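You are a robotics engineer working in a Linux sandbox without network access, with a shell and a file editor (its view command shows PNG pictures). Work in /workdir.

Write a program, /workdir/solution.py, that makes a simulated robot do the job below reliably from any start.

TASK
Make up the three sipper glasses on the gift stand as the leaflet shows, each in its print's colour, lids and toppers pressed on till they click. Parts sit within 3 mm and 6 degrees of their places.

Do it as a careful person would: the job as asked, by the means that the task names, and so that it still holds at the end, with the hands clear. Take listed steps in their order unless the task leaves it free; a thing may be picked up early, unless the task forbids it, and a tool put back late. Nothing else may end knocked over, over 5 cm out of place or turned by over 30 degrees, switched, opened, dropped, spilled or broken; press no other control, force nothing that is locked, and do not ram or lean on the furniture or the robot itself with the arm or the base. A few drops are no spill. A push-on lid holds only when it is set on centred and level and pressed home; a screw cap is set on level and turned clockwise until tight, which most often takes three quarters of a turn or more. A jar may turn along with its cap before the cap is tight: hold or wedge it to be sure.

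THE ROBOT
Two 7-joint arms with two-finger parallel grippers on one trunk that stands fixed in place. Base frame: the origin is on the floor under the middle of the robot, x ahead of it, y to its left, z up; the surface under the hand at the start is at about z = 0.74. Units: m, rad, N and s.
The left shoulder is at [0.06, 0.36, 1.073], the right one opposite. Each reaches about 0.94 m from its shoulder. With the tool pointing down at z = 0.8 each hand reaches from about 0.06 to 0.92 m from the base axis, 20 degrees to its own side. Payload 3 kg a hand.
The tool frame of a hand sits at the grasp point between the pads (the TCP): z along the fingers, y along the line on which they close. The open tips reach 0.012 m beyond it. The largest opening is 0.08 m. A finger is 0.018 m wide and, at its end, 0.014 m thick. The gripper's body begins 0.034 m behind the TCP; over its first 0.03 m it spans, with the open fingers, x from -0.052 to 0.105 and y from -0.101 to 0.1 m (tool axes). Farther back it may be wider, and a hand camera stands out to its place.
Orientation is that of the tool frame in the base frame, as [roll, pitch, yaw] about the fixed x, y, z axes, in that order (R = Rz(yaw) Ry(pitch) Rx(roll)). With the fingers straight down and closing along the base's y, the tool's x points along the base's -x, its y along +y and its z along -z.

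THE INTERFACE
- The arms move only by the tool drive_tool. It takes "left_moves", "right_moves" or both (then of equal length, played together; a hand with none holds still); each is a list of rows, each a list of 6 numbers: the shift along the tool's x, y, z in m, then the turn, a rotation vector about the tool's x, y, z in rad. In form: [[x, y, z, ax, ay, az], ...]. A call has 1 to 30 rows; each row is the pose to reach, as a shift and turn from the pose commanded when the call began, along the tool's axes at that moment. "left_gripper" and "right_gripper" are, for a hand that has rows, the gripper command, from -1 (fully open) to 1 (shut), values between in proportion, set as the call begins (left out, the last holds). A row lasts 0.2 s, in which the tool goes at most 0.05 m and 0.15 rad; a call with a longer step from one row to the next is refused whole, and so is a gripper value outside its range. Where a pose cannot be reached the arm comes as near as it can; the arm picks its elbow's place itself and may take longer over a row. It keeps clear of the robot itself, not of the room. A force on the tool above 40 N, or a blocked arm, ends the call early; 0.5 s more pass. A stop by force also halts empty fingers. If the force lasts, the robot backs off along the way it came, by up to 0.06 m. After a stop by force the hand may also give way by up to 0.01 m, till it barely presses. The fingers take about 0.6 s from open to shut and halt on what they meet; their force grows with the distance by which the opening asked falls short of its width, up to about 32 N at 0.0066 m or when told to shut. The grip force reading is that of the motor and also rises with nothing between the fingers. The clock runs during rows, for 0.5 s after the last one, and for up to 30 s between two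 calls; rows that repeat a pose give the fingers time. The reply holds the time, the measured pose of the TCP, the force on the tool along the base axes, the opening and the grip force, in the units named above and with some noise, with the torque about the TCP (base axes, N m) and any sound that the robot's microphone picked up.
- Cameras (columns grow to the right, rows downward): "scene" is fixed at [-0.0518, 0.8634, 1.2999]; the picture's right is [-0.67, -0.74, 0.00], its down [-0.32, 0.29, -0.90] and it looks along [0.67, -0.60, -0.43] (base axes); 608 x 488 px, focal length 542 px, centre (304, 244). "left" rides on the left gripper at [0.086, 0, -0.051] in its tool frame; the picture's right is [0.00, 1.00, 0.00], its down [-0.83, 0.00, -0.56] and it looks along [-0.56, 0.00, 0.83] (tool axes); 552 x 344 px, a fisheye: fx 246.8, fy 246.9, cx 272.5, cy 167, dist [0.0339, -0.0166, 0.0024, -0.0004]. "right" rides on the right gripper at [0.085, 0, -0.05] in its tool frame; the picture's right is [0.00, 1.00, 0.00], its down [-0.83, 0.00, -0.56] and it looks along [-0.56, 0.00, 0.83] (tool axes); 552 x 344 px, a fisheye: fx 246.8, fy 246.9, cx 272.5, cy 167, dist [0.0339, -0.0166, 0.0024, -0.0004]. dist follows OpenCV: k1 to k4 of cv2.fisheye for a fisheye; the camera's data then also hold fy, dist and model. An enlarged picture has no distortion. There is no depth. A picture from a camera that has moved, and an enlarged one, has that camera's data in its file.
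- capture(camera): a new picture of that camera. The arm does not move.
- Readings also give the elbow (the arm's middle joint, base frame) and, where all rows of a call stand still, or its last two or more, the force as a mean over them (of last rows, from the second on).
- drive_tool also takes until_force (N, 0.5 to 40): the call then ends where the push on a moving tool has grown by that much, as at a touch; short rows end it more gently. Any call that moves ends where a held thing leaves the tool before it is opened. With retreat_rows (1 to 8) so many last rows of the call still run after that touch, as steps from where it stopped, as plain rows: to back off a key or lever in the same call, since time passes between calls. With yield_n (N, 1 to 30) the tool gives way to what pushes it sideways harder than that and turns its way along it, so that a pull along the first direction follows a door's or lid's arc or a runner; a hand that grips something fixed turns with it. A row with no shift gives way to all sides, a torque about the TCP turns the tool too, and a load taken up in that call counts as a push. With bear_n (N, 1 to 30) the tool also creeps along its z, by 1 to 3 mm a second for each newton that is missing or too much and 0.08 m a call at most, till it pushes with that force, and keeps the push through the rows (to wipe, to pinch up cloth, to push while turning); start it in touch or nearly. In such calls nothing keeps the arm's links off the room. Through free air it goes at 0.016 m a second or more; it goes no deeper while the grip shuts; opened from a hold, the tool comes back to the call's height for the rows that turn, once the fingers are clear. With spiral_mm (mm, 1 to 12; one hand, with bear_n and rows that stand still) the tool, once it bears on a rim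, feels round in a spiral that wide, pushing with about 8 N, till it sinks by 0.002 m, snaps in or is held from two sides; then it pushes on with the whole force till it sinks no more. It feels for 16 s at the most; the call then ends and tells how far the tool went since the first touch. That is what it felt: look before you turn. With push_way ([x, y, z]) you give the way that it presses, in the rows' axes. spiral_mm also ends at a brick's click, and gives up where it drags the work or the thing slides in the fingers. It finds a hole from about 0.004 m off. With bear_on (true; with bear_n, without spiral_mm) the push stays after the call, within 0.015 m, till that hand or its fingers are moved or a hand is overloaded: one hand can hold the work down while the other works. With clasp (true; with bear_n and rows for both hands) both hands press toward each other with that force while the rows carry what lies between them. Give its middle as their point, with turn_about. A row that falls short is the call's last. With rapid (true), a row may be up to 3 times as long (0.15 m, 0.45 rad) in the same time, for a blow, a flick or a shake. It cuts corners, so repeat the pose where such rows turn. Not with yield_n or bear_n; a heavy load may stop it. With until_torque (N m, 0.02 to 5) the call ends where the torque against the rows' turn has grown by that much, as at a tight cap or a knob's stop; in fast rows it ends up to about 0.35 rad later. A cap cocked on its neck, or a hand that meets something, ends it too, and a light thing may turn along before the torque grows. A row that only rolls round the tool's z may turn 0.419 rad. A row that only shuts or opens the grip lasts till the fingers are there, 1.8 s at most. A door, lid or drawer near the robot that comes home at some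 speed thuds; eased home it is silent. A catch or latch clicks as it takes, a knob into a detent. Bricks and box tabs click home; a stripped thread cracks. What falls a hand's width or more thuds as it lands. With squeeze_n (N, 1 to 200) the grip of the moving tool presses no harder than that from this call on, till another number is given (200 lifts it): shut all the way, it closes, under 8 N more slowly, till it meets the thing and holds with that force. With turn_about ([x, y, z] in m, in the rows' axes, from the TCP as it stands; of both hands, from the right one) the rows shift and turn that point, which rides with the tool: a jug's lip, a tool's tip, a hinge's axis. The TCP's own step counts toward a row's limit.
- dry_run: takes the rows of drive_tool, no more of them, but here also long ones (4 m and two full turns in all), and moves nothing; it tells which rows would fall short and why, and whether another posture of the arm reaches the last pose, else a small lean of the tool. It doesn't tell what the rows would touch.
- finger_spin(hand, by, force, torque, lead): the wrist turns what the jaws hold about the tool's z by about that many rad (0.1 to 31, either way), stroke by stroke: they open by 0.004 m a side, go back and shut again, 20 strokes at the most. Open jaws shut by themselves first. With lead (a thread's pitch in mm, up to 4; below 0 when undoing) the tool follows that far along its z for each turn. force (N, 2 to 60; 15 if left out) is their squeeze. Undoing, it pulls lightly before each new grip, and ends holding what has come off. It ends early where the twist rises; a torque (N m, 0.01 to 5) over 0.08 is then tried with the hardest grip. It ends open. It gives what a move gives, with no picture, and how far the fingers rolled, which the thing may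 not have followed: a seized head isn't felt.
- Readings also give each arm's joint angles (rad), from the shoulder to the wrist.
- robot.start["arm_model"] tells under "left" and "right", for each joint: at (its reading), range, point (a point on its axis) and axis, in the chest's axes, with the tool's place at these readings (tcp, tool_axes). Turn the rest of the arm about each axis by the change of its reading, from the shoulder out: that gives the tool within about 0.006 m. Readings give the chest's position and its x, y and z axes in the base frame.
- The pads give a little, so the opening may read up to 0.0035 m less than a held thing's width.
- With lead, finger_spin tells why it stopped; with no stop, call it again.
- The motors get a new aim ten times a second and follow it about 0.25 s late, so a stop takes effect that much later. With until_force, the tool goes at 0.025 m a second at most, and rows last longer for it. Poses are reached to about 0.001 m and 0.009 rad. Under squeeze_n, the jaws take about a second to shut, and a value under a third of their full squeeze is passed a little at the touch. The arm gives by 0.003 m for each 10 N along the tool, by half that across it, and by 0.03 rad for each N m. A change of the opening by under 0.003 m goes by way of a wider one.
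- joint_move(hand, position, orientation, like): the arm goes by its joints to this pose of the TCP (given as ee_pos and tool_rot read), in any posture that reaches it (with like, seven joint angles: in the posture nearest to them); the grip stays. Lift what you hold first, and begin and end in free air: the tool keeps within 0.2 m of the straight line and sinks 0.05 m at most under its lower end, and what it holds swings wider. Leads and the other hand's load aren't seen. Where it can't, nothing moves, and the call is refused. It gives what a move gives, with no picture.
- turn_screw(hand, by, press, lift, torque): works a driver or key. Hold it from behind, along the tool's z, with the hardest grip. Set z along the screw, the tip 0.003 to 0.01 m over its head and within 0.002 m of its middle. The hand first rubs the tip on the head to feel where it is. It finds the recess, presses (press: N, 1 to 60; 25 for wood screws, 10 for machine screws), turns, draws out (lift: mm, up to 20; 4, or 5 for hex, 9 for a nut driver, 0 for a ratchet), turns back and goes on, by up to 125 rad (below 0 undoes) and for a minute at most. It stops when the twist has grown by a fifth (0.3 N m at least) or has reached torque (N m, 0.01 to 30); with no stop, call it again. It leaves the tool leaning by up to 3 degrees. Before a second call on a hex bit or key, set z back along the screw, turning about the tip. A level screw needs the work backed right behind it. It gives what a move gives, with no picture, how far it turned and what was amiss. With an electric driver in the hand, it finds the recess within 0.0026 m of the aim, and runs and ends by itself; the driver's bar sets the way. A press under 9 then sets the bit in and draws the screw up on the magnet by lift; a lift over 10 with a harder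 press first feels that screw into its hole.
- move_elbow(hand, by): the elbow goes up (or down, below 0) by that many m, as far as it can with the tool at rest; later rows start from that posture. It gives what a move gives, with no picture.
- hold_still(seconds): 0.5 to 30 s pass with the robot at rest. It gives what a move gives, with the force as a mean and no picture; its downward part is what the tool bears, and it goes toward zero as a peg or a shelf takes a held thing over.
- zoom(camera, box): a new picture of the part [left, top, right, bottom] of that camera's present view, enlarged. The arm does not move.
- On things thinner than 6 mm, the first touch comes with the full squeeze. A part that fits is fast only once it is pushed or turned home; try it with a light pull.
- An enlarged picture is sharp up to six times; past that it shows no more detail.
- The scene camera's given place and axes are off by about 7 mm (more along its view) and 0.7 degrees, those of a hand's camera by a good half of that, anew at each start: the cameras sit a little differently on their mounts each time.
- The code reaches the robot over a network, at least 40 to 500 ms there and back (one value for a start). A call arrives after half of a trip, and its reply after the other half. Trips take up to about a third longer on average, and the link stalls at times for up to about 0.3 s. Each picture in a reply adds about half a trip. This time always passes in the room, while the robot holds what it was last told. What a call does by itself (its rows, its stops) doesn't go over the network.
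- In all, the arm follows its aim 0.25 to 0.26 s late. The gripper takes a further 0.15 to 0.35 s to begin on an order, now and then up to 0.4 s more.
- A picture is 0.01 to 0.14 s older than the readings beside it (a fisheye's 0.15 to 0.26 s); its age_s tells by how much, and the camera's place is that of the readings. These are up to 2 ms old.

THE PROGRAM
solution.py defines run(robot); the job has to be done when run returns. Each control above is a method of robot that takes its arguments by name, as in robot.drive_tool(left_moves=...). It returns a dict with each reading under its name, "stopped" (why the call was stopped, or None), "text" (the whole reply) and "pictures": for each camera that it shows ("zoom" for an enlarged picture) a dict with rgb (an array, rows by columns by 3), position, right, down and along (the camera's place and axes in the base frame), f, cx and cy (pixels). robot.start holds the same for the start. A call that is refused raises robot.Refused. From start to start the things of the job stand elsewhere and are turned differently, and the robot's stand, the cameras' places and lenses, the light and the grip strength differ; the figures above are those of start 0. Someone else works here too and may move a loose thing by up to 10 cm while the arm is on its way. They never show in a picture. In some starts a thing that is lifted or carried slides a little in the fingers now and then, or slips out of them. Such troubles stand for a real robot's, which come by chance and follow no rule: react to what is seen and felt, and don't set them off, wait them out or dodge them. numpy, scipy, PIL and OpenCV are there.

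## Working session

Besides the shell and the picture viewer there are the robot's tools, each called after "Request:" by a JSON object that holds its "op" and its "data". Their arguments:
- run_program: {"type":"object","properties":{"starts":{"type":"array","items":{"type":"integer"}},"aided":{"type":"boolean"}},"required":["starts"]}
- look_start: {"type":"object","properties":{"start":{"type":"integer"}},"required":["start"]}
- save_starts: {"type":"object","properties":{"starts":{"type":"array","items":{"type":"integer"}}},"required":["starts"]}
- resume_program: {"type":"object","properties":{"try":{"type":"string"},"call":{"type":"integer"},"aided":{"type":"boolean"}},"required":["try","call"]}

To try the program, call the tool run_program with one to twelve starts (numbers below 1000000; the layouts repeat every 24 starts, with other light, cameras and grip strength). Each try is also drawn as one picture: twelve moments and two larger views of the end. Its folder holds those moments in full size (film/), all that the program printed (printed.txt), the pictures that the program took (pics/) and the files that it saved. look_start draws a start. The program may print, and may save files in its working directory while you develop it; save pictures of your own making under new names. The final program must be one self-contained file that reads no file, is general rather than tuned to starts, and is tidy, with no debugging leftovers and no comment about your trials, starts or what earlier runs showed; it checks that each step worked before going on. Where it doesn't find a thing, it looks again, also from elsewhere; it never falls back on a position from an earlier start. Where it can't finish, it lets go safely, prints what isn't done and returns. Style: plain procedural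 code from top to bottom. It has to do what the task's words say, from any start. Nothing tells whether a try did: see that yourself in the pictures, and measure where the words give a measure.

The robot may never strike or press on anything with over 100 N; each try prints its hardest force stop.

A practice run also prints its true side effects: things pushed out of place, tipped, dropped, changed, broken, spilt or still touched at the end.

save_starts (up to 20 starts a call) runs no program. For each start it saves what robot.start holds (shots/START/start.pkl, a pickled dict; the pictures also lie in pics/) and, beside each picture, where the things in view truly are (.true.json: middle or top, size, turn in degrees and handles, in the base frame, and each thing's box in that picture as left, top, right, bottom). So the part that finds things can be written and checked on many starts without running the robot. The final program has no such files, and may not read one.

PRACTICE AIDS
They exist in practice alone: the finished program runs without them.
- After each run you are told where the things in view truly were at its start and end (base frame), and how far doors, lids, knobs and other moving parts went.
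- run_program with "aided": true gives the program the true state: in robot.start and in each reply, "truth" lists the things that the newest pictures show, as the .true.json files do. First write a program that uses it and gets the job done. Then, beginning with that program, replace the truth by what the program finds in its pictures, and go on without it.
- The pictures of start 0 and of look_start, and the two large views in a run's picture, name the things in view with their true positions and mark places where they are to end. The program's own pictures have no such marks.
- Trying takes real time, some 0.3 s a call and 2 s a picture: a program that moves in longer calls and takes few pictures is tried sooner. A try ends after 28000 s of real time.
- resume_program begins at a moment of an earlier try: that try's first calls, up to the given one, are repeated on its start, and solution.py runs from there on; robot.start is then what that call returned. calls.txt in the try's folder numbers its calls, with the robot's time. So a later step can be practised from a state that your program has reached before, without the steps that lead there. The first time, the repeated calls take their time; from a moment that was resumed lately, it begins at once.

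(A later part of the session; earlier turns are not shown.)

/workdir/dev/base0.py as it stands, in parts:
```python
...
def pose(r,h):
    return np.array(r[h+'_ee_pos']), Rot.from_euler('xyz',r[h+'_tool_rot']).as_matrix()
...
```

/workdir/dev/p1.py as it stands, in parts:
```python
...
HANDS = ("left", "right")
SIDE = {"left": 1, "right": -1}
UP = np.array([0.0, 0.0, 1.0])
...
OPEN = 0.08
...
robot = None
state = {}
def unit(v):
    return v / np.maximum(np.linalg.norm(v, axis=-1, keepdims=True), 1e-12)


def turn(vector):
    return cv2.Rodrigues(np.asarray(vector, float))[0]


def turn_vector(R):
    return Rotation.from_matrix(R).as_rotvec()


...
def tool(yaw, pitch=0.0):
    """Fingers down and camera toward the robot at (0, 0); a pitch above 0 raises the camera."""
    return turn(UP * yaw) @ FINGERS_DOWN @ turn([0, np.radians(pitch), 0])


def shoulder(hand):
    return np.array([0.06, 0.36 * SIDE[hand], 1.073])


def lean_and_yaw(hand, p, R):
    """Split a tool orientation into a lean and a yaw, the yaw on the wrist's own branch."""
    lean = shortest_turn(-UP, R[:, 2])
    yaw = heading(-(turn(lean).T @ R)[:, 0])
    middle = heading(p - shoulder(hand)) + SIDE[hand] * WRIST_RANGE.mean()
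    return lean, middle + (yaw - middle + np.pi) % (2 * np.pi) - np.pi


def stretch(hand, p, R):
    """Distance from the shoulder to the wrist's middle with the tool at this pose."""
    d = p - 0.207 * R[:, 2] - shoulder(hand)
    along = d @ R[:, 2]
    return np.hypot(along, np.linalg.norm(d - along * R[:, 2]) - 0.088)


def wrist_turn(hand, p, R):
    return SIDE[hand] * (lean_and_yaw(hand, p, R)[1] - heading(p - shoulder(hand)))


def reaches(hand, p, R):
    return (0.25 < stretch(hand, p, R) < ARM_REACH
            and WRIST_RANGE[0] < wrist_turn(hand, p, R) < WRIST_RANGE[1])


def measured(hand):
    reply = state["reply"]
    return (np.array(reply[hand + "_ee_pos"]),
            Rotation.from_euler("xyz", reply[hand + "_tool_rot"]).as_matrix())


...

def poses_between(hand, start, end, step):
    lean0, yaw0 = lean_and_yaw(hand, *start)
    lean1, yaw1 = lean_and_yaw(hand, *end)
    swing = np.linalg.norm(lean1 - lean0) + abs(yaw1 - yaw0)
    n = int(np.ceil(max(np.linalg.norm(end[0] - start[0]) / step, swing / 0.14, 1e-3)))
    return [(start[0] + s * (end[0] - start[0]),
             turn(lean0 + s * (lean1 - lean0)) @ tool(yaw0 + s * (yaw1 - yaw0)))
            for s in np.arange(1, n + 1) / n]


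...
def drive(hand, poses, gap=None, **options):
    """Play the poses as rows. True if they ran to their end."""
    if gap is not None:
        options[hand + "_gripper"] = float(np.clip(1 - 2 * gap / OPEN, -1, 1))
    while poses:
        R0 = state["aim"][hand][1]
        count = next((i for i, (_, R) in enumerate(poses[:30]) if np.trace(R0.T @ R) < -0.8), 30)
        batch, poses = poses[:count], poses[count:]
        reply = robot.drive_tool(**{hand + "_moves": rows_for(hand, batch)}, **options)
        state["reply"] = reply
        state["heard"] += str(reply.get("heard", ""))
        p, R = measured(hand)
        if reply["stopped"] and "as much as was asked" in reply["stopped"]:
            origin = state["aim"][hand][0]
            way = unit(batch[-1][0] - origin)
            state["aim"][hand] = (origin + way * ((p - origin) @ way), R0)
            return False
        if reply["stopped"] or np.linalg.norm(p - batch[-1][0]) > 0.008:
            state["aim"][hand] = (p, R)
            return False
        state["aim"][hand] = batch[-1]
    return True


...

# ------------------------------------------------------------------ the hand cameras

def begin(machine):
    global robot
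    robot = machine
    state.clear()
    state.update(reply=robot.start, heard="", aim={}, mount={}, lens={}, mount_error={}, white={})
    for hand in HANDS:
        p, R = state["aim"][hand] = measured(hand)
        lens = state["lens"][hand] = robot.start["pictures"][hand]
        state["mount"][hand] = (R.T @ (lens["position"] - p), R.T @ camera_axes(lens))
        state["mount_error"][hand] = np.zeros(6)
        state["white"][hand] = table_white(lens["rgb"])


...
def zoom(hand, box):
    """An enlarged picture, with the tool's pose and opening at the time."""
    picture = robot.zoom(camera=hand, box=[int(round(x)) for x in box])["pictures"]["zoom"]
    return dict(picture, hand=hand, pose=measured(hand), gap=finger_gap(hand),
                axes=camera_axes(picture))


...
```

```bash
cd /workdir
python3 - <<'E'
s=open('dev/p1.py').read()
a=s.index('def stretch('); b=s.index('def wrist_turn(')
s=s[:a]+'''def wrist(hand, p, R):
    """The middle of the wrist with the tool at this pose."""
    flange = p - 0.207 * R[:, 2]
    toward = shoulder(hand) - flange
    return flange + 0.088 * unit(toward - (toward @ R[:, 2]) * R[:, 2])


def stretch(hand, p, R):
    return np.linalg.norm(wrist(hand, p, R) - shoulder(hand))


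'''+s[b:]
a=s.index('def poses_between('); b=s.index('# ------------------------------------------------------------------ the hand cameras')
s=s[:a]+'''def raised(pose, by):
    return pose[0] + by * UP, pose[1]


def poses_through(hand, waypoints, step=0.04, swing=0.14):
    """Poses along straight lines from the first waypoint on, at most a step (m) and a swing (rad) apart."""
    poses = []
    for start, end in zip(waypoints, waypoints[1:]):
        (lean0, yaw0), (lean1, yaw1) = lean_and_yaw(hand, *start), lean_and_yaw(hand, *end)
        n = np.ceil(max(np.linalg.norm(end[0] - start[0]) / step,
                        (np.linalg.norm(lean1 - lean0) + abs(yaw1 - yaw0)) / swing) - 1e-3)
        poses += [(start[0] + s / n * (end[0] - start[0]),
                   turn(lean0 + s / n * (lean1 - lean0)) @ tool(yaw0 + s / n * (yaw1 - yaw0)))
                  for s in np.arange(1, n + 1)]
    return poses or waypoints[-1:]


def rows_for(hand, poses):
    p0, R0 = measured(hand)
    return {hand + "_moves": [np.r_[R0.T @ (p - p0), turn_vector(R0.T @ R)].tolist() for p, R in poses]}


def drive(hand, poses, gap=None, **options):
    """Play the poses as rows. True if they ran to their end."""
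    if gap is not None:
        options[hand + "_gripper"] = float(np.clip(1 - 2 * gap / OPEN, -1, 1))
    while poses:
        R0 = measured(hand)[1]
        count = next((i for i, (_, R) in enumerate(poses[:30]) if np.trace(R0.T @ R) < -0.8), 30)
        batch, poses = poses[:count], poses[count:]
        reply = state["reply"] = robot.drive_tool(**rows_for(hand, batch), **options)
        state["heard"] += str(reply.get("heard", ""))
        p, R = measured(hand)
        if reply["stopped"] or np.linalg.norm(p - batch[-1][0]) > 0.015 or np.trace(R.T @ batch[-1][1]) < 2.99:
            return False
        if poses:
            poses[:1] = poses_through(hand, [(p, R), poses[0]])
    return True


def move(hand, waypoints, gap=None):
    """Go through the waypoints in free air and ease into the last one."""
    poses = [measured(hand)] + poses_through(hand, [measured(hand)] + waypoints)
    (before, _), (p, R) = poses[-2:]
    return drive(hand, poses[1:-1] + [(p + s * (before - p), R) for s in (0.25, 0.06, 0)], gap)


def settle(hand, pose, within=0.0003):
    """Take out what a move has left undone."""
    for _ in range(4):
        p, R = measured(hand)
        if np.linalg.norm(p - pose[0]) < within and np.linalg.norm(turn_vector(R.T @ pose[1])) < 10 * within:
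            break
        if not move(hand, [pose]):
            return False
    return True


def lower(hand, depth, force):
    """Go straight down, gently. True if the tool touched something on the way."""
    start = measured(hand)
    return not drive(hand, poses_through(hand, [start, raised(start, -depth)], max(0.0015, depth / 29)),
                     until_force=force)


def set_fingers(hand, gap):
    drive(hand, [measured(hand)] * 3, gap)


def can_follow(hand, waypoints):
    poses = poses_through(hand, [measured(hand)] + waypoints, 0.3, 0.9)
    return f"{hand} hand would fall short" not in robot.dry_run(**rows_for(hand, poses[:30]))


'''+s[b:]
s=s.replace('heard="", aim={}, mount','heard="", mount').replace('p, R = state["aim"][hand] = measured(hand)','p, R = measured(hand)')
open('dev/p1.py','w').write(s)
E
cat dev/p1.py > solution.py; cat >> solution.py <<'E'

def run(machine):
    begin(machine)
    r=robot.zoom(camera='left',box=[142,0,402,260]); print({k:(v if k not in('pictures','truth') else '..') for k,v in r.items()}); print({k:v for k,v in r['pictures']['zoom'].items() if k!='rgb'})
    h='left'
    move(h,[(np.array([.5,.3,1.08]),tool(0))])
    for yaw in (-100,-170,-190,-220,95,130):
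        P=(np.array([.5,.3,1.08]),tool(np.radians(yaw)))
        poses=poses_through(h,[measured(h),(P[0],tool(1.4)),P],.3,.9)
        r=robot.dry_run(**rows_for(h,poses)); print(yaw,len(poses),reaches(h,*P),r['text'][:300])
    try: print(robot.dry_run(**rows_for(h,poses_through(h,[measured(h)]+[(P[0],tool(a)) for a in (1.4,-3,1.4,-3)],.3,.9)))['text'])
    except robot.Refused as e: print('refused',e)
    for P in [(np.array([.6,.1,1.05]),tool(-1,10)),(np.array([.45,.4,1.0]),tool(1,0)),(np.array([.75,.4,1.02]),tool(0,-20))]:
        move(h,[P]); 
        for i in range(4):
            p,R=measured(h); print(((p-P[0])*1000).round(1),np.degrees(turn_vector(R.T@P[1])).round(2)); move(h,[P])
        lower(h,.03,3); p,R=measured(h); print('lower',((p-P[0])*1000).round(1),np.degrees(turn_vector(R.T@P[1])).round(2),state['reply']['clock'])
E
```

```text
(no output)
```

Request:
{"op": "run_program", "data": {"starts": [1], "aided": true}}

```text
start 1: the program ran to its end; ended at 46 s after 27 calls; force stops 0; side effects: none; picture: runs/012_start1/film.png
truly, at the start (base frame, m): gift stand middle [0.705, 0.213, 0.749], turned -94.0 degrees; purple glass boot middle [0.715, 0.387, 0.758], turned 95.0 degrees; sipper glass middle [0.805, 0.278, 0.783], turned 76.0 degrees; purple straw middle [0.786, -0.175, 0.815], turned 0.0 degrees; pink glass boot middle [0.652, 0.511, 0.76], turned -79.0 degrees; sipper glass middle [0.565, 0.309, 0.783], turned 173.0 degrees; pink straw middle [0.606, -0.175, 0.815], turned 0.0 degrees; yellow glass boot middle [0.575, 0.107, 0.751], turned 2.0 degrees; sipper glass middle [0.597, 0.626, 0.783], turned -12.0 degrees; yellow straw middle [0.696, -0.175, 0.815], turned 0.0 degrees; purple sipper lid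 middle [0.659, -0.02, 0.758], turned -112.0 degrees; purple straw topper middle [0.867, 0.101, 0.749], turned 155.0 degrees; pink sipper lid middle [0.577, -0.262, 0.749], turned -122.0 degrees; pink straw topper middle [0.845, -0.087, 0.749], turned -28.0 degrees; yellow sipper lid middle [0.751, -0.263, 0.749], turned -42.0 degrees; yellow straw topper middle [0.535, -0.008, 0.749], turned -55.0 degrees
truly, at the end (base frame, m): gift stand middle [0.705, 0.213, 0.749], turned -94.0 degrees; purple glass boot middle [0.715, 0.387, 0.758], turned 95.0 degrees; sipper glass middle [0.805, 0.278, 0.783], turned 76.0 degrees; purple straw middle [0.786, -0.175, 0.815], turned 0.0 degrees; pink glass boot middle [0.652, 0.511, 0.76], turned -79.0 degrees; sipper glass middle [0.565, 0.309, 0.783], turned 173.0 degrees; pink straw middle [0.606, -0.175, 0.815], turned 0.0 degrees; yellow glass boot middle [0.575, 0.107, 0.751], turned 2.0 degrees; sipper glass middle [0.597, 0.626, 0.783], turned -12.0 degrees; yellow straw middle [0.696, -0.175, 0.815], turned 0.0 degrees; purple sipper lid middle [0.659, -0.02, 0.758], turned -112.0 degrees; purple straw topper middle [0.867, 0.101, 0.749], turned 155.0 degrees; pink sipper lid middle [0.577, -0.262, 0.749], turned -122.0 degrees; pink straw topper middle [0.845, -0.087, 0.749], turned -28.0 degrees; yellow sipper lid middle [0.751, -0.263, 0.749], turned -42.0 degrees; yellow straw topper middle [0.535, -0.008, 0.749], turned -55.0 degrees
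{'stopped': None, 'text': '1.62 times; it has an f, cx and cy of its own', '1.62 times; it has an f, cx and cy of its own': '', 'truth': '..', 'pictures': '..'}
{'position': array([0.4147, 0.133 , 1.0579]), 'right': array([ 1.3e-03,  1.0e+00, -3.0e-04]), 'down': array([ 0.8261, -0.0009,  0.5635]), 'along': array([ 0.5635, -0.0009, -0.8261]), 'f': 399.9, 'cx': 277.1, 'cy': 366.5, 'age_s': 0.183}
-100 6 True every row is in reach
-170 7 True every row is in reach
-190 8 True left hand would fall short: row 8 (row 8: joint 2, 7 at its end (1 is at the shoulder); short by 0.001 m and 0.052 rad; another posture of the arm reaches the last pose)
-220 8 False every row is in reach
95 3 False every row is in reach
130 9 False left hand would fall short: row 8 (row 8: joint 2, 7 at its end (1 is at the shoulder); short by 0.001 m and 0.122 rad; another posture of the arm reaches the last pose)
every row is in reach
[-0.1  0.3  1.8] [-0.05 -0.08  0.08]
[ 0.   0.1 -0.1] [-0.07 -0.08  0.19]
[-0.1 -0.2  0.3] [ 0.07  0.2  -0.2 ]
[-0.1 -0.2 -1. ] [ 0.07  0.2  -0.2 ]
lower [  0.8  -0.9 -30.5] [-0.08 -0.26  0.31] 17.8
[-0.5  1.   0.2] [-0.21 -0.11 -0.02]
[0.4 0.3 0.2] [ 0.32  0.11 -0.08]
[0.4 0.3 0.3] [-0.21 -0.11  0.03]
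[-0.3 -0.3  0.3] [-0.21 -0.11  0.03]
lower [  0.   -0.3 -30.2] [0.32 0.11 0.03] 32.3
[ 0.  -0.9  0.2] [ 0.02  0.17 -0.02]
[0.6 0.1 0.2] [ 0.02  0.17 -0.02]
[-0.2 -0.4  0.4] [-0.23 -0.18  0.09]
[-0.3  0.5 -0.9] [ 0.46 -0.12 -0.09]
lower [  0.6   0.4 -29.1] [-0.02  0.17  0.03] 45.8
```

```bash
cd /workdir; cat dev/p1.py > solution.py; cat >> solution.py <<'E'

def tip(h,L):
    p,R=measured(h); return p+L*R[:,2]
def shifts(h,ds,**kw):
    p,R=measured(h); return drive(h,[(p+np.array(d),R) for d in ds],**kw)
def run(machine):
    begin(machine)
    rng=np.random.default_rng(0)
    out={'A':[], 'B':[], 'C':[]}
    for h in HANDS:
        for i in range(6):
            P=(np.array([rng.uniform(.42,.66),SIDE[h]*rng.uniform(.1,.35),1.03]),tool(rng.uniform(-1.5,1.2)*SIDE[h],rng.choice([0,0,15])))
            L=.122
            for m in 'ABC':
                move(h,[(P[0]+rng.uniform(-.03,.03,3)*[1,1,0]+UP*.02,P[1]),raised(P,.02)])
                move(h,[P]); T=P[0]+L*P[1][:,2]; E=[]
                for k in range(4):
                    e=(T-tip(h,L))*[1,1,0]; E.append(np.linalg.norm(e))
                    if m=='A': shifts(h,[e+UP*.008,e+UP*.008,e+UP*.004,e+UP*.0015,e,e])
                    if m=='B': shifts(h,[e-UP*.001]*2)
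                    if m=='C': shifts(h,[e]*2)
                E.append(np.linalg.norm((T-tip(h,L))[:2]))
                lower(h,.004,3); E.append(np.linalg.norm((T-tip(h,L))[:2]))
                lower(h,.02,3); E.append(np.linalg.norm((T-tip(h,L))[:2]))
                out[m].append(E)
        move(h,[(np.array([.4,.4*SIDE[h],1.08]),tool(0))])
    for m in out: print(m,(np.sqrt(np.mean(np.square(out[m]),0))*1000).round(2),(np.max(out[m],0)*1000).round(2))
E
```

```text
(no output)
```

Request:
{"op": "run_program", "data": {"starts": [1,2], "aided": true}}

```text
start 1: the program ran to its end; ended at 517 s after 290 calls; force stops 0; side effects: none; picture: runs/013_start1/film.png
truly, at the start (base frame, m): gift stand middle [0.705, 0.213, 0.749], turned -94.0 degrees; purple glass boot middle [0.715, 0.387, 0.758], turned 95.0 degrees; sipper glass middle [0.805, 0.278, 0.783], turned 76.0 degrees; purple straw middle [0.786, -0.175, 0.815], turned 0.0 degrees; pink glass boot middle [0.652, 0.511, 0.76], turned -79.0 degrees; sipper glass middle [0.565, 0.309, 0.783], turned 173.0 degrees; pink straw middle [0.606, -0.175, 0.815], turned 0.0 degrees; yellow glass boot middle [0.575, 0.107, 0.751], turned 2.0 degrees; sipper glass middle [0.597, 0.626, 0.783], turned -12.0 degrees; yellow straw middle [0.696, -0.175, 0.815], turned 0.0 degrees; purple sipper lid middle [0.659, -0.02, 0.758], turned -112.0 degrees; purple straw topper middle [0.867, 0.101, 0.749], turned 155.0 degrees; pink sipper lid middle [0.577, -0.262, 0.749], turned -122.0 degrees; pink straw topper middle [0.845, -0.087, 0.749], turned -28.0 degrees; yellow sipper lid middle [0.751, -0.263, 0.749], turned -42.0 degrees; yellow straw topper middle [0.535, -0.008,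 0.749], turned -55.0 degrees
truly, at the end (base frame, m): gift stand middle [0.705, 0.213, 0.749], turned -94.0 degrees; purple glass boot middle [0.715, 0.387, 0.758], turned 95.0 degrees; sipper glass middle [0.805, 0.278, 0.783], turned 76.0 degrees; purple straw middle [0.786, -0.175, 0.815], turned 0.0 degrees; pink glass boot middle [0.652, 0.511, 0.76], turned -79.0 degrees; sipper glass middle [0.565, 0.309, 0.783], turned 173.0 degrees; pink straw middle [0.606, -0.175, 0.815], turned 0.0 degrees; yellow glass boot middle [0.575, 0.107, 0.751], turned 2.0 degrees; sipper glass middle [0.597, 0.626, 0.783], turned -12.0 degrees; yellow straw middle [0.696, -0.175, 0.815], turned 0.0 degrees; purple sipper lid middle [0.659, -0.02, 0.758], turned -112.0 degrees; purple straw topper middle [0.867, 0.101, 0.749], turned 155.0 degrees; pink sipper lid middle [0.577, -0.262, 0.749], turned -122.0 degrees; pink straw topper middle [0.845, -0.087, 0.749], turned -28.0 degrees; yellow sipper lid middle [0.751, -0.263, 0.749], turned -42.0 degrees; yellow straw topper middle [0.535, -0.008, 0.749], turned -55.0 degrees
A [0.96 0.79 0.67 0.73 0.67 0.83 0.89] [1.57 1.34 1.39 1.26 1.21 1.6  1.72]
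B [0.85 0.61 0.81 0.6  0.81 0.94 0.67] [1.34 1.29 1.43 1.19 1.25 2.09 1.13]
C [0.82 0.75 0.48 0.55 0.71 0.96 0.88] [1.32 1.73 0.97 0.94 1.15 1.56 1.9 ]

start 2: the program ran to its end; ended at 475 s after 290 calls; force stops 0; side effects: none; picture: runs/013_start2/film.png
truly, at the start (base frame, m): gift stand middle [0.716, 0.192, 0.749], turned -5.0 degrees; purple glass boot middle [0.802, 0.611, 0.751], turned 83.0 degrees; sipper glass middle [0.581, 0.626, 0.783], turned -78.0 degrees; purple straw middle [0.786, -0.175, 0.815], turned 0.0 degrees; pink glass boot middle [0.818, 0.326, 0.751], turned 105.0 degrees; sipper glass middle [0.7, 0.497, 0.792], turned -172.0 degrees; pink straw middle [0.606, -0.175, 0.815], turned 0.0 degrees; yellow glass boot middle [0.83, 0.451, 0.76], turned 82.0 degrees; sipper glass middle [0.53, 0.348, 0.783], turned 72.0 degrees; yellow straw middle [0.696, -0.175, 0.815], turned 0.0 degrees; purple sipper lid middle [0.733, -0.347, 0.749], turned 24.0 degrees; purple straw topper middle [0.856, -0.226, 0.749], turned 68.0 degrees; pink sipper lid middle [0.532, 0.202, 0.749], turned -147.0 degrees; pink straw topper middle [0.844, -0.099, 0.749], turned -24.0 degrees; yellow sipper lid middle [0.772, 0.016, 0.756], turned 117.0 degrees; yellow straw topper middle [0.556, -0.233, 0.749], turned -84.0 degrees
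truly, at the end (base frame, m): gift stand middle [0.716, 0.192, 0.749], turned -5.0 degrees; purple glass boot middle [0.802, 0.611, 0.751], turned 83.0 degrees; sipper glass middle [0.581, 0.626, 0.783], turned -78.0 degrees; purple straw middle [0.786, -0.175, 0.815], turned 0.0 degrees; pink glass boot middle [0.818, 0.326, 0.751], turned 105.0 degrees; sipper glass middle [0.7, 0.497, 0.792], turned -172.0 degrees; pink straw middle [0.606, -0.175, 0.815], turned 0.0 degrees; yellow glass boot middle [0.83, 0.451, 0.76], turned 82.0 degrees; sipper glass middle [0.53, 0.348, 0.783], turned 72.0 degrees; yellow straw middle [0.696, -0.175, 0.815], turned 0.0 degrees; purple sipper lid middle [0.733, -0.347, 0.749], turned 24.0 degrees; purple straw topper middle [0.856, -0.226, 0.749], turned 68.0 degrees; pink sipper lid middle [0.532, 0.202, 0.749], turned -147.0 degrees; pink straw topper middle [0.844, -0.099, 0.749], turned -24.0 degrees; yellow sipper lid middle [0.772, 0.016, 0.756], turned 117.0 degrees; yellow straw topper middle [0.556, -0.233, 0.749], turned -84.0 degrees
A [0.86 0.62 0.58 0.44 0.6  0.62 0.58] [1.57 1.37 1.02 0.77 0.93 1.05 0.92]
B [0.8  0.64 0.47 0.58 0.57 0.63 0.68] [1.6  1.32 0.81 0.98 1.04 1.07 0.99]
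C [0.7  0.64 0.66 0.59 0.56 0.51 0.53] [1.38 1.08 1.18 0.99 0.96 0.79 0.78]
```

```bash
cd /workdir; cat dev/p1.py > solution.py; cat >> solution.py <<'E'

def run(machine):
    begin(machine)
    h='left'
    P=(np.array([.55,.25,1.03]),tool(0.3))
    move(h,[P])
    def show(r,t):
        state['reply']=r; p,R=measured(h)
        print(t,((p-P[0])@P[1]*1000).round(1),np.degrees(turn_vector(P[1].T@R)).round(2),r['left_joint angles'])
    show(state['reply'],'0')
    for i in range(3): show(robot.hold_still(seconds=1),'h')
    for i in range(3): show(robot.drive_tool(left_moves=[[0]*6]*2),'z')
    for i in range(10): show(robot.drive_tool(left_moves=[[0.0002,0,0,0,0,0]]*2),'x')
    for i in range(10): show(robot.drive_tool(left_moves=[[0,0.0002,0,0,0,0]]*2),'y')
    for i in range(8): show(robot.drive_tool(left_moves=[[0,0,0.001,0,0,0]]*2),'Z')
E
```

```text
(no output)
```

Request:
{"op": "run_program", "data": {"starts": [1], "aided": true}}

```text
start 1: the program ran to its end; ended at 44 s after 35 calls; force stops 0; side effects: none; picture: runs/014_start1/film.png
truly, at the start (base frame, m): gift stand middle [0.705, 0.213, 0.749], turned -94.0 degrees; purple glass boot middle [0.715, 0.387, 0.758], turned 95.0 degrees; sipper glass middle [0.805, 0.278, 0.783], turned 76.0 degrees; purple straw middle [0.786, -0.175, 0.815], turned 0.0 degrees; pink glass boot middle [0.652, 0.511, 0.76], turned -79.0 degrees; sipper glass middle [0.565, 0.309, 0.783], turned 173.0 degrees; pink straw middle [0.606, -0.175, 0.815], turned 0.0 degrees; yellow glass boot middle [0.575, 0.107, 0.751], turned 2.0 degrees; sipper glass middle [0.597, 0.626, 0.783], turned -12.0 degrees; yellow straw middle [0.696, -0.175, 0.815], turned 0.0 degrees; purple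 sipper lid middle [0.659, -0.02, 0.758], turned -112.0 degrees; purple straw topper middle [0.867, 0.101, 0.749], turned 155.0 degrees; pink sipper lid middle [0.577, -0.262, 0.749], turned -122.0 degrees; pink straw topper middle [0.845, -0.087, 0.749], turned -28.0 degrees; yellow sipper lid middle [0.751, -0.263, 0.749], turned -42.0 degrees; yellow straw topper middle [0.535, -0.008, 0.749], turned -55.0 degrees
truly, at the end (base frame, m): gift stand middle [0.705, 0.213, 0.749], turned -94.0 degrees; purple glass boot middle [0.715, 0.387, 0.758], turned 95.0 degrees; sipper glass middle [0.805, 0.278, 0.783], turned 76.0 degrees; purple straw middle [0.786, -0.175, 0.815], turned 0.0 degrees; pink glass boot middle [0.652, 0.511, 0.76], turned -79.0 degrees; sipper glass middle [0.565, 0.309, 0.783], turned 173.0 degrees; pink straw middle [0.606, -0.175, 0.815], turned 0.0 degrees; yellow glass boot middle [0.575, 0.107, 0.751], turned 2.0 degrees; sipper glass middle [0.597, 0.626, 0.783], turned -12.0 degrees; yellow straw middle [0.696, -0.175, 0.815], turned 0.0 degrees; purple sipper lid middle [0.659, -0.02, 0.758], turned -112.0 degrees; purple straw topper middle [0.867, 0.101, 0.749], turned 155.0 degrees; pink sipper lid middle [0.577, -0.262, 0.749], turned -122.0 degrees; pink straw topper middle [0.845, -0.087, 0.749], turned -28.0 degrees; yellow sipper lid middle [0.751, -0.263, 0.749], turned -42.0 degrees; yellow straw topper middle [0.535, -0.008, 0.749], turned -55.0 degrees
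.002, 0.941, 0.52]
x [ 0.1 -0.5  1.5] [ 0.21  0.11 -0.03] [0.234, -0.086, -0.012, 2.285, 0.002, 0.941, 0.52]
x [ 0.1 -0.5  0.5] [ 0.21  0.11 -0.03] [0.234, -0.086, -0.012, 2.285, 0.002, 0.944, 0.52]
x [1.4 0.  0.4] [ 0.21  0.11 -0.03] [0.234, -0.091, -0.012, 2.288, 0.002, 0.942, 0.52]
x [ 1.  -0.9  0.5] [ 0.21  0.11 -0.03] [0.236, -0.087, -0.012, 2.286, 0.002, 0.942, 0.522]
x [1.3 0.1 0.5] [ 0.21  0.11 -0.03] [0.234, -0.091, -0.012, 2.29, 0.002, 0.942, 0.52]
x [ 1.3 -0.   0.6] [ 0.21  0.11 -0.03] [0.234, -0.091, -0.012, 2.288, 0.002, 0.942, 0.52]
x [ 1.3 -0.   0.6] [ 0.21  0.11 -0.03] [0.234, -0.091, -0.012, 2.288, 0.002, 0.942, 0.52]
x [ 2.3 -0.4  0.5] [ 0.21  0.11 -0.03] [0.236, -0.093, -0.012, 2.292, 0.002, 0.942, 0.522]
x [ 2.3 -0.4  0.5] [ 0.21  0.11 -0.03] [0.236, -0.093, -0.012, 2.292, 0.002, 0.942, 0.522]
x [ 2.4 -0.2 -0.5] [ 0.21  0.11 -0.03] [0.236, -0.094, -0.012, 2.29, 0.002, 0.944, 0.522]
y [ 2.4 -0.2 -0.5] [ 0.21  0.11 -0.03] [0.236, -0.094, -0.012, 2.29, 0.002, 0.944, 0.522]
y [ 2.3 -0.1 -0.5] [ 0.21  0.11 -0.03] [0.236, -0.094, -0.012, 2.29, 0.002, 0.944, 0.522]
y [2.5 0.9 0.8] [ 0.21  0.11 -0.03] [0.234, -0.094, -0.012, 2.293, 0.002, 0.942, 0.522]
y [2.6 0.8 0.8] [ 0.21  0.11 -0.03] [0.234, -0.094, -0.012, 2.293, 0.002, 0.942, 0.522]
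y [2.6 0.8 0.8] [ 0.21  0.11 -0.03] [0.234, -0.094, -0.012, 2.293, 0.002, 0.942, 0.522]
y [ 1.9  1.  -0.3] [ 0.21  0.11 -0.03] [0.234, -0.094, -0.014, 2.29, 0.002, 0.944, 0.52]
y [ 1.9  1.  -0.4] [ 0.21  0.11 -0.03] [0.234, -0.094, -0.014, 2.29, 0.002, 0.944, 0.52]
y [ 1.9  1.  -0.4] [ 0.21  0.11 -0.03] [0.234, -0.094, -0.014, 2.29, 0.002, 0.944, 0.52]
y [2.1 1.4 0.2] [ 0.21  0.11 -0.03] [0.234, -0.094, -0.014, 2.293, 0.002, 0.942, 0.52]
y [2.1 1.5 0.3] [ 0.21  0.11 -0.03] [0.234, -0.094, -0.014, 2.293, 0.002, 0.942, 0.52]
Z [1.8 1.5 1.3] [ 0.21  0.11 -0.03] [0.234, -0.093, -0.014, 2.293, 0.002, 0.941, 0.52]
Z [1.8 1.5 1.2] [ 0.21  0.11 -0.03] [0.234, -0.093, -0.014, 2.293, 0.002, 0.941, 0.52]
Z [1.7 1.5 2.7] [ 0.21  0.11 -0.03] [0.232, -0.091, -0.014, 2.295, 0.002, 0.937, 0.518]
Z [1.6 1.5 3.8] [ 0.21  0.11 -0.03] [0.232, -0.089, -0.014, 2.295, 0.002, 0.934, 0.518]
Z [1.7 1.3 4.8] [ 0.21  0.11 -0.03] [0.232, -0.087, -0.014, 2.297, 0.002, 0.932, 0.518]
Z [1.4 1.5 6. ] [ 0.21  0.11 -0.03] [0.232, -0.086, -0.014, 2.299, 0.002, 0.929, 0.518]
Z [1.5 1.5 7.2] [ 0.21  0.11 -0.03] [0.232, -0.084, -0.014, 2.3, 0.002, 0.925, 0.518]
Z [1.5 1.3 8.1] [ 0.21  0.11 -0.03] [0.232, -0.084, -0.014, 2.302, 0.002, 0.923, 0.518]
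```

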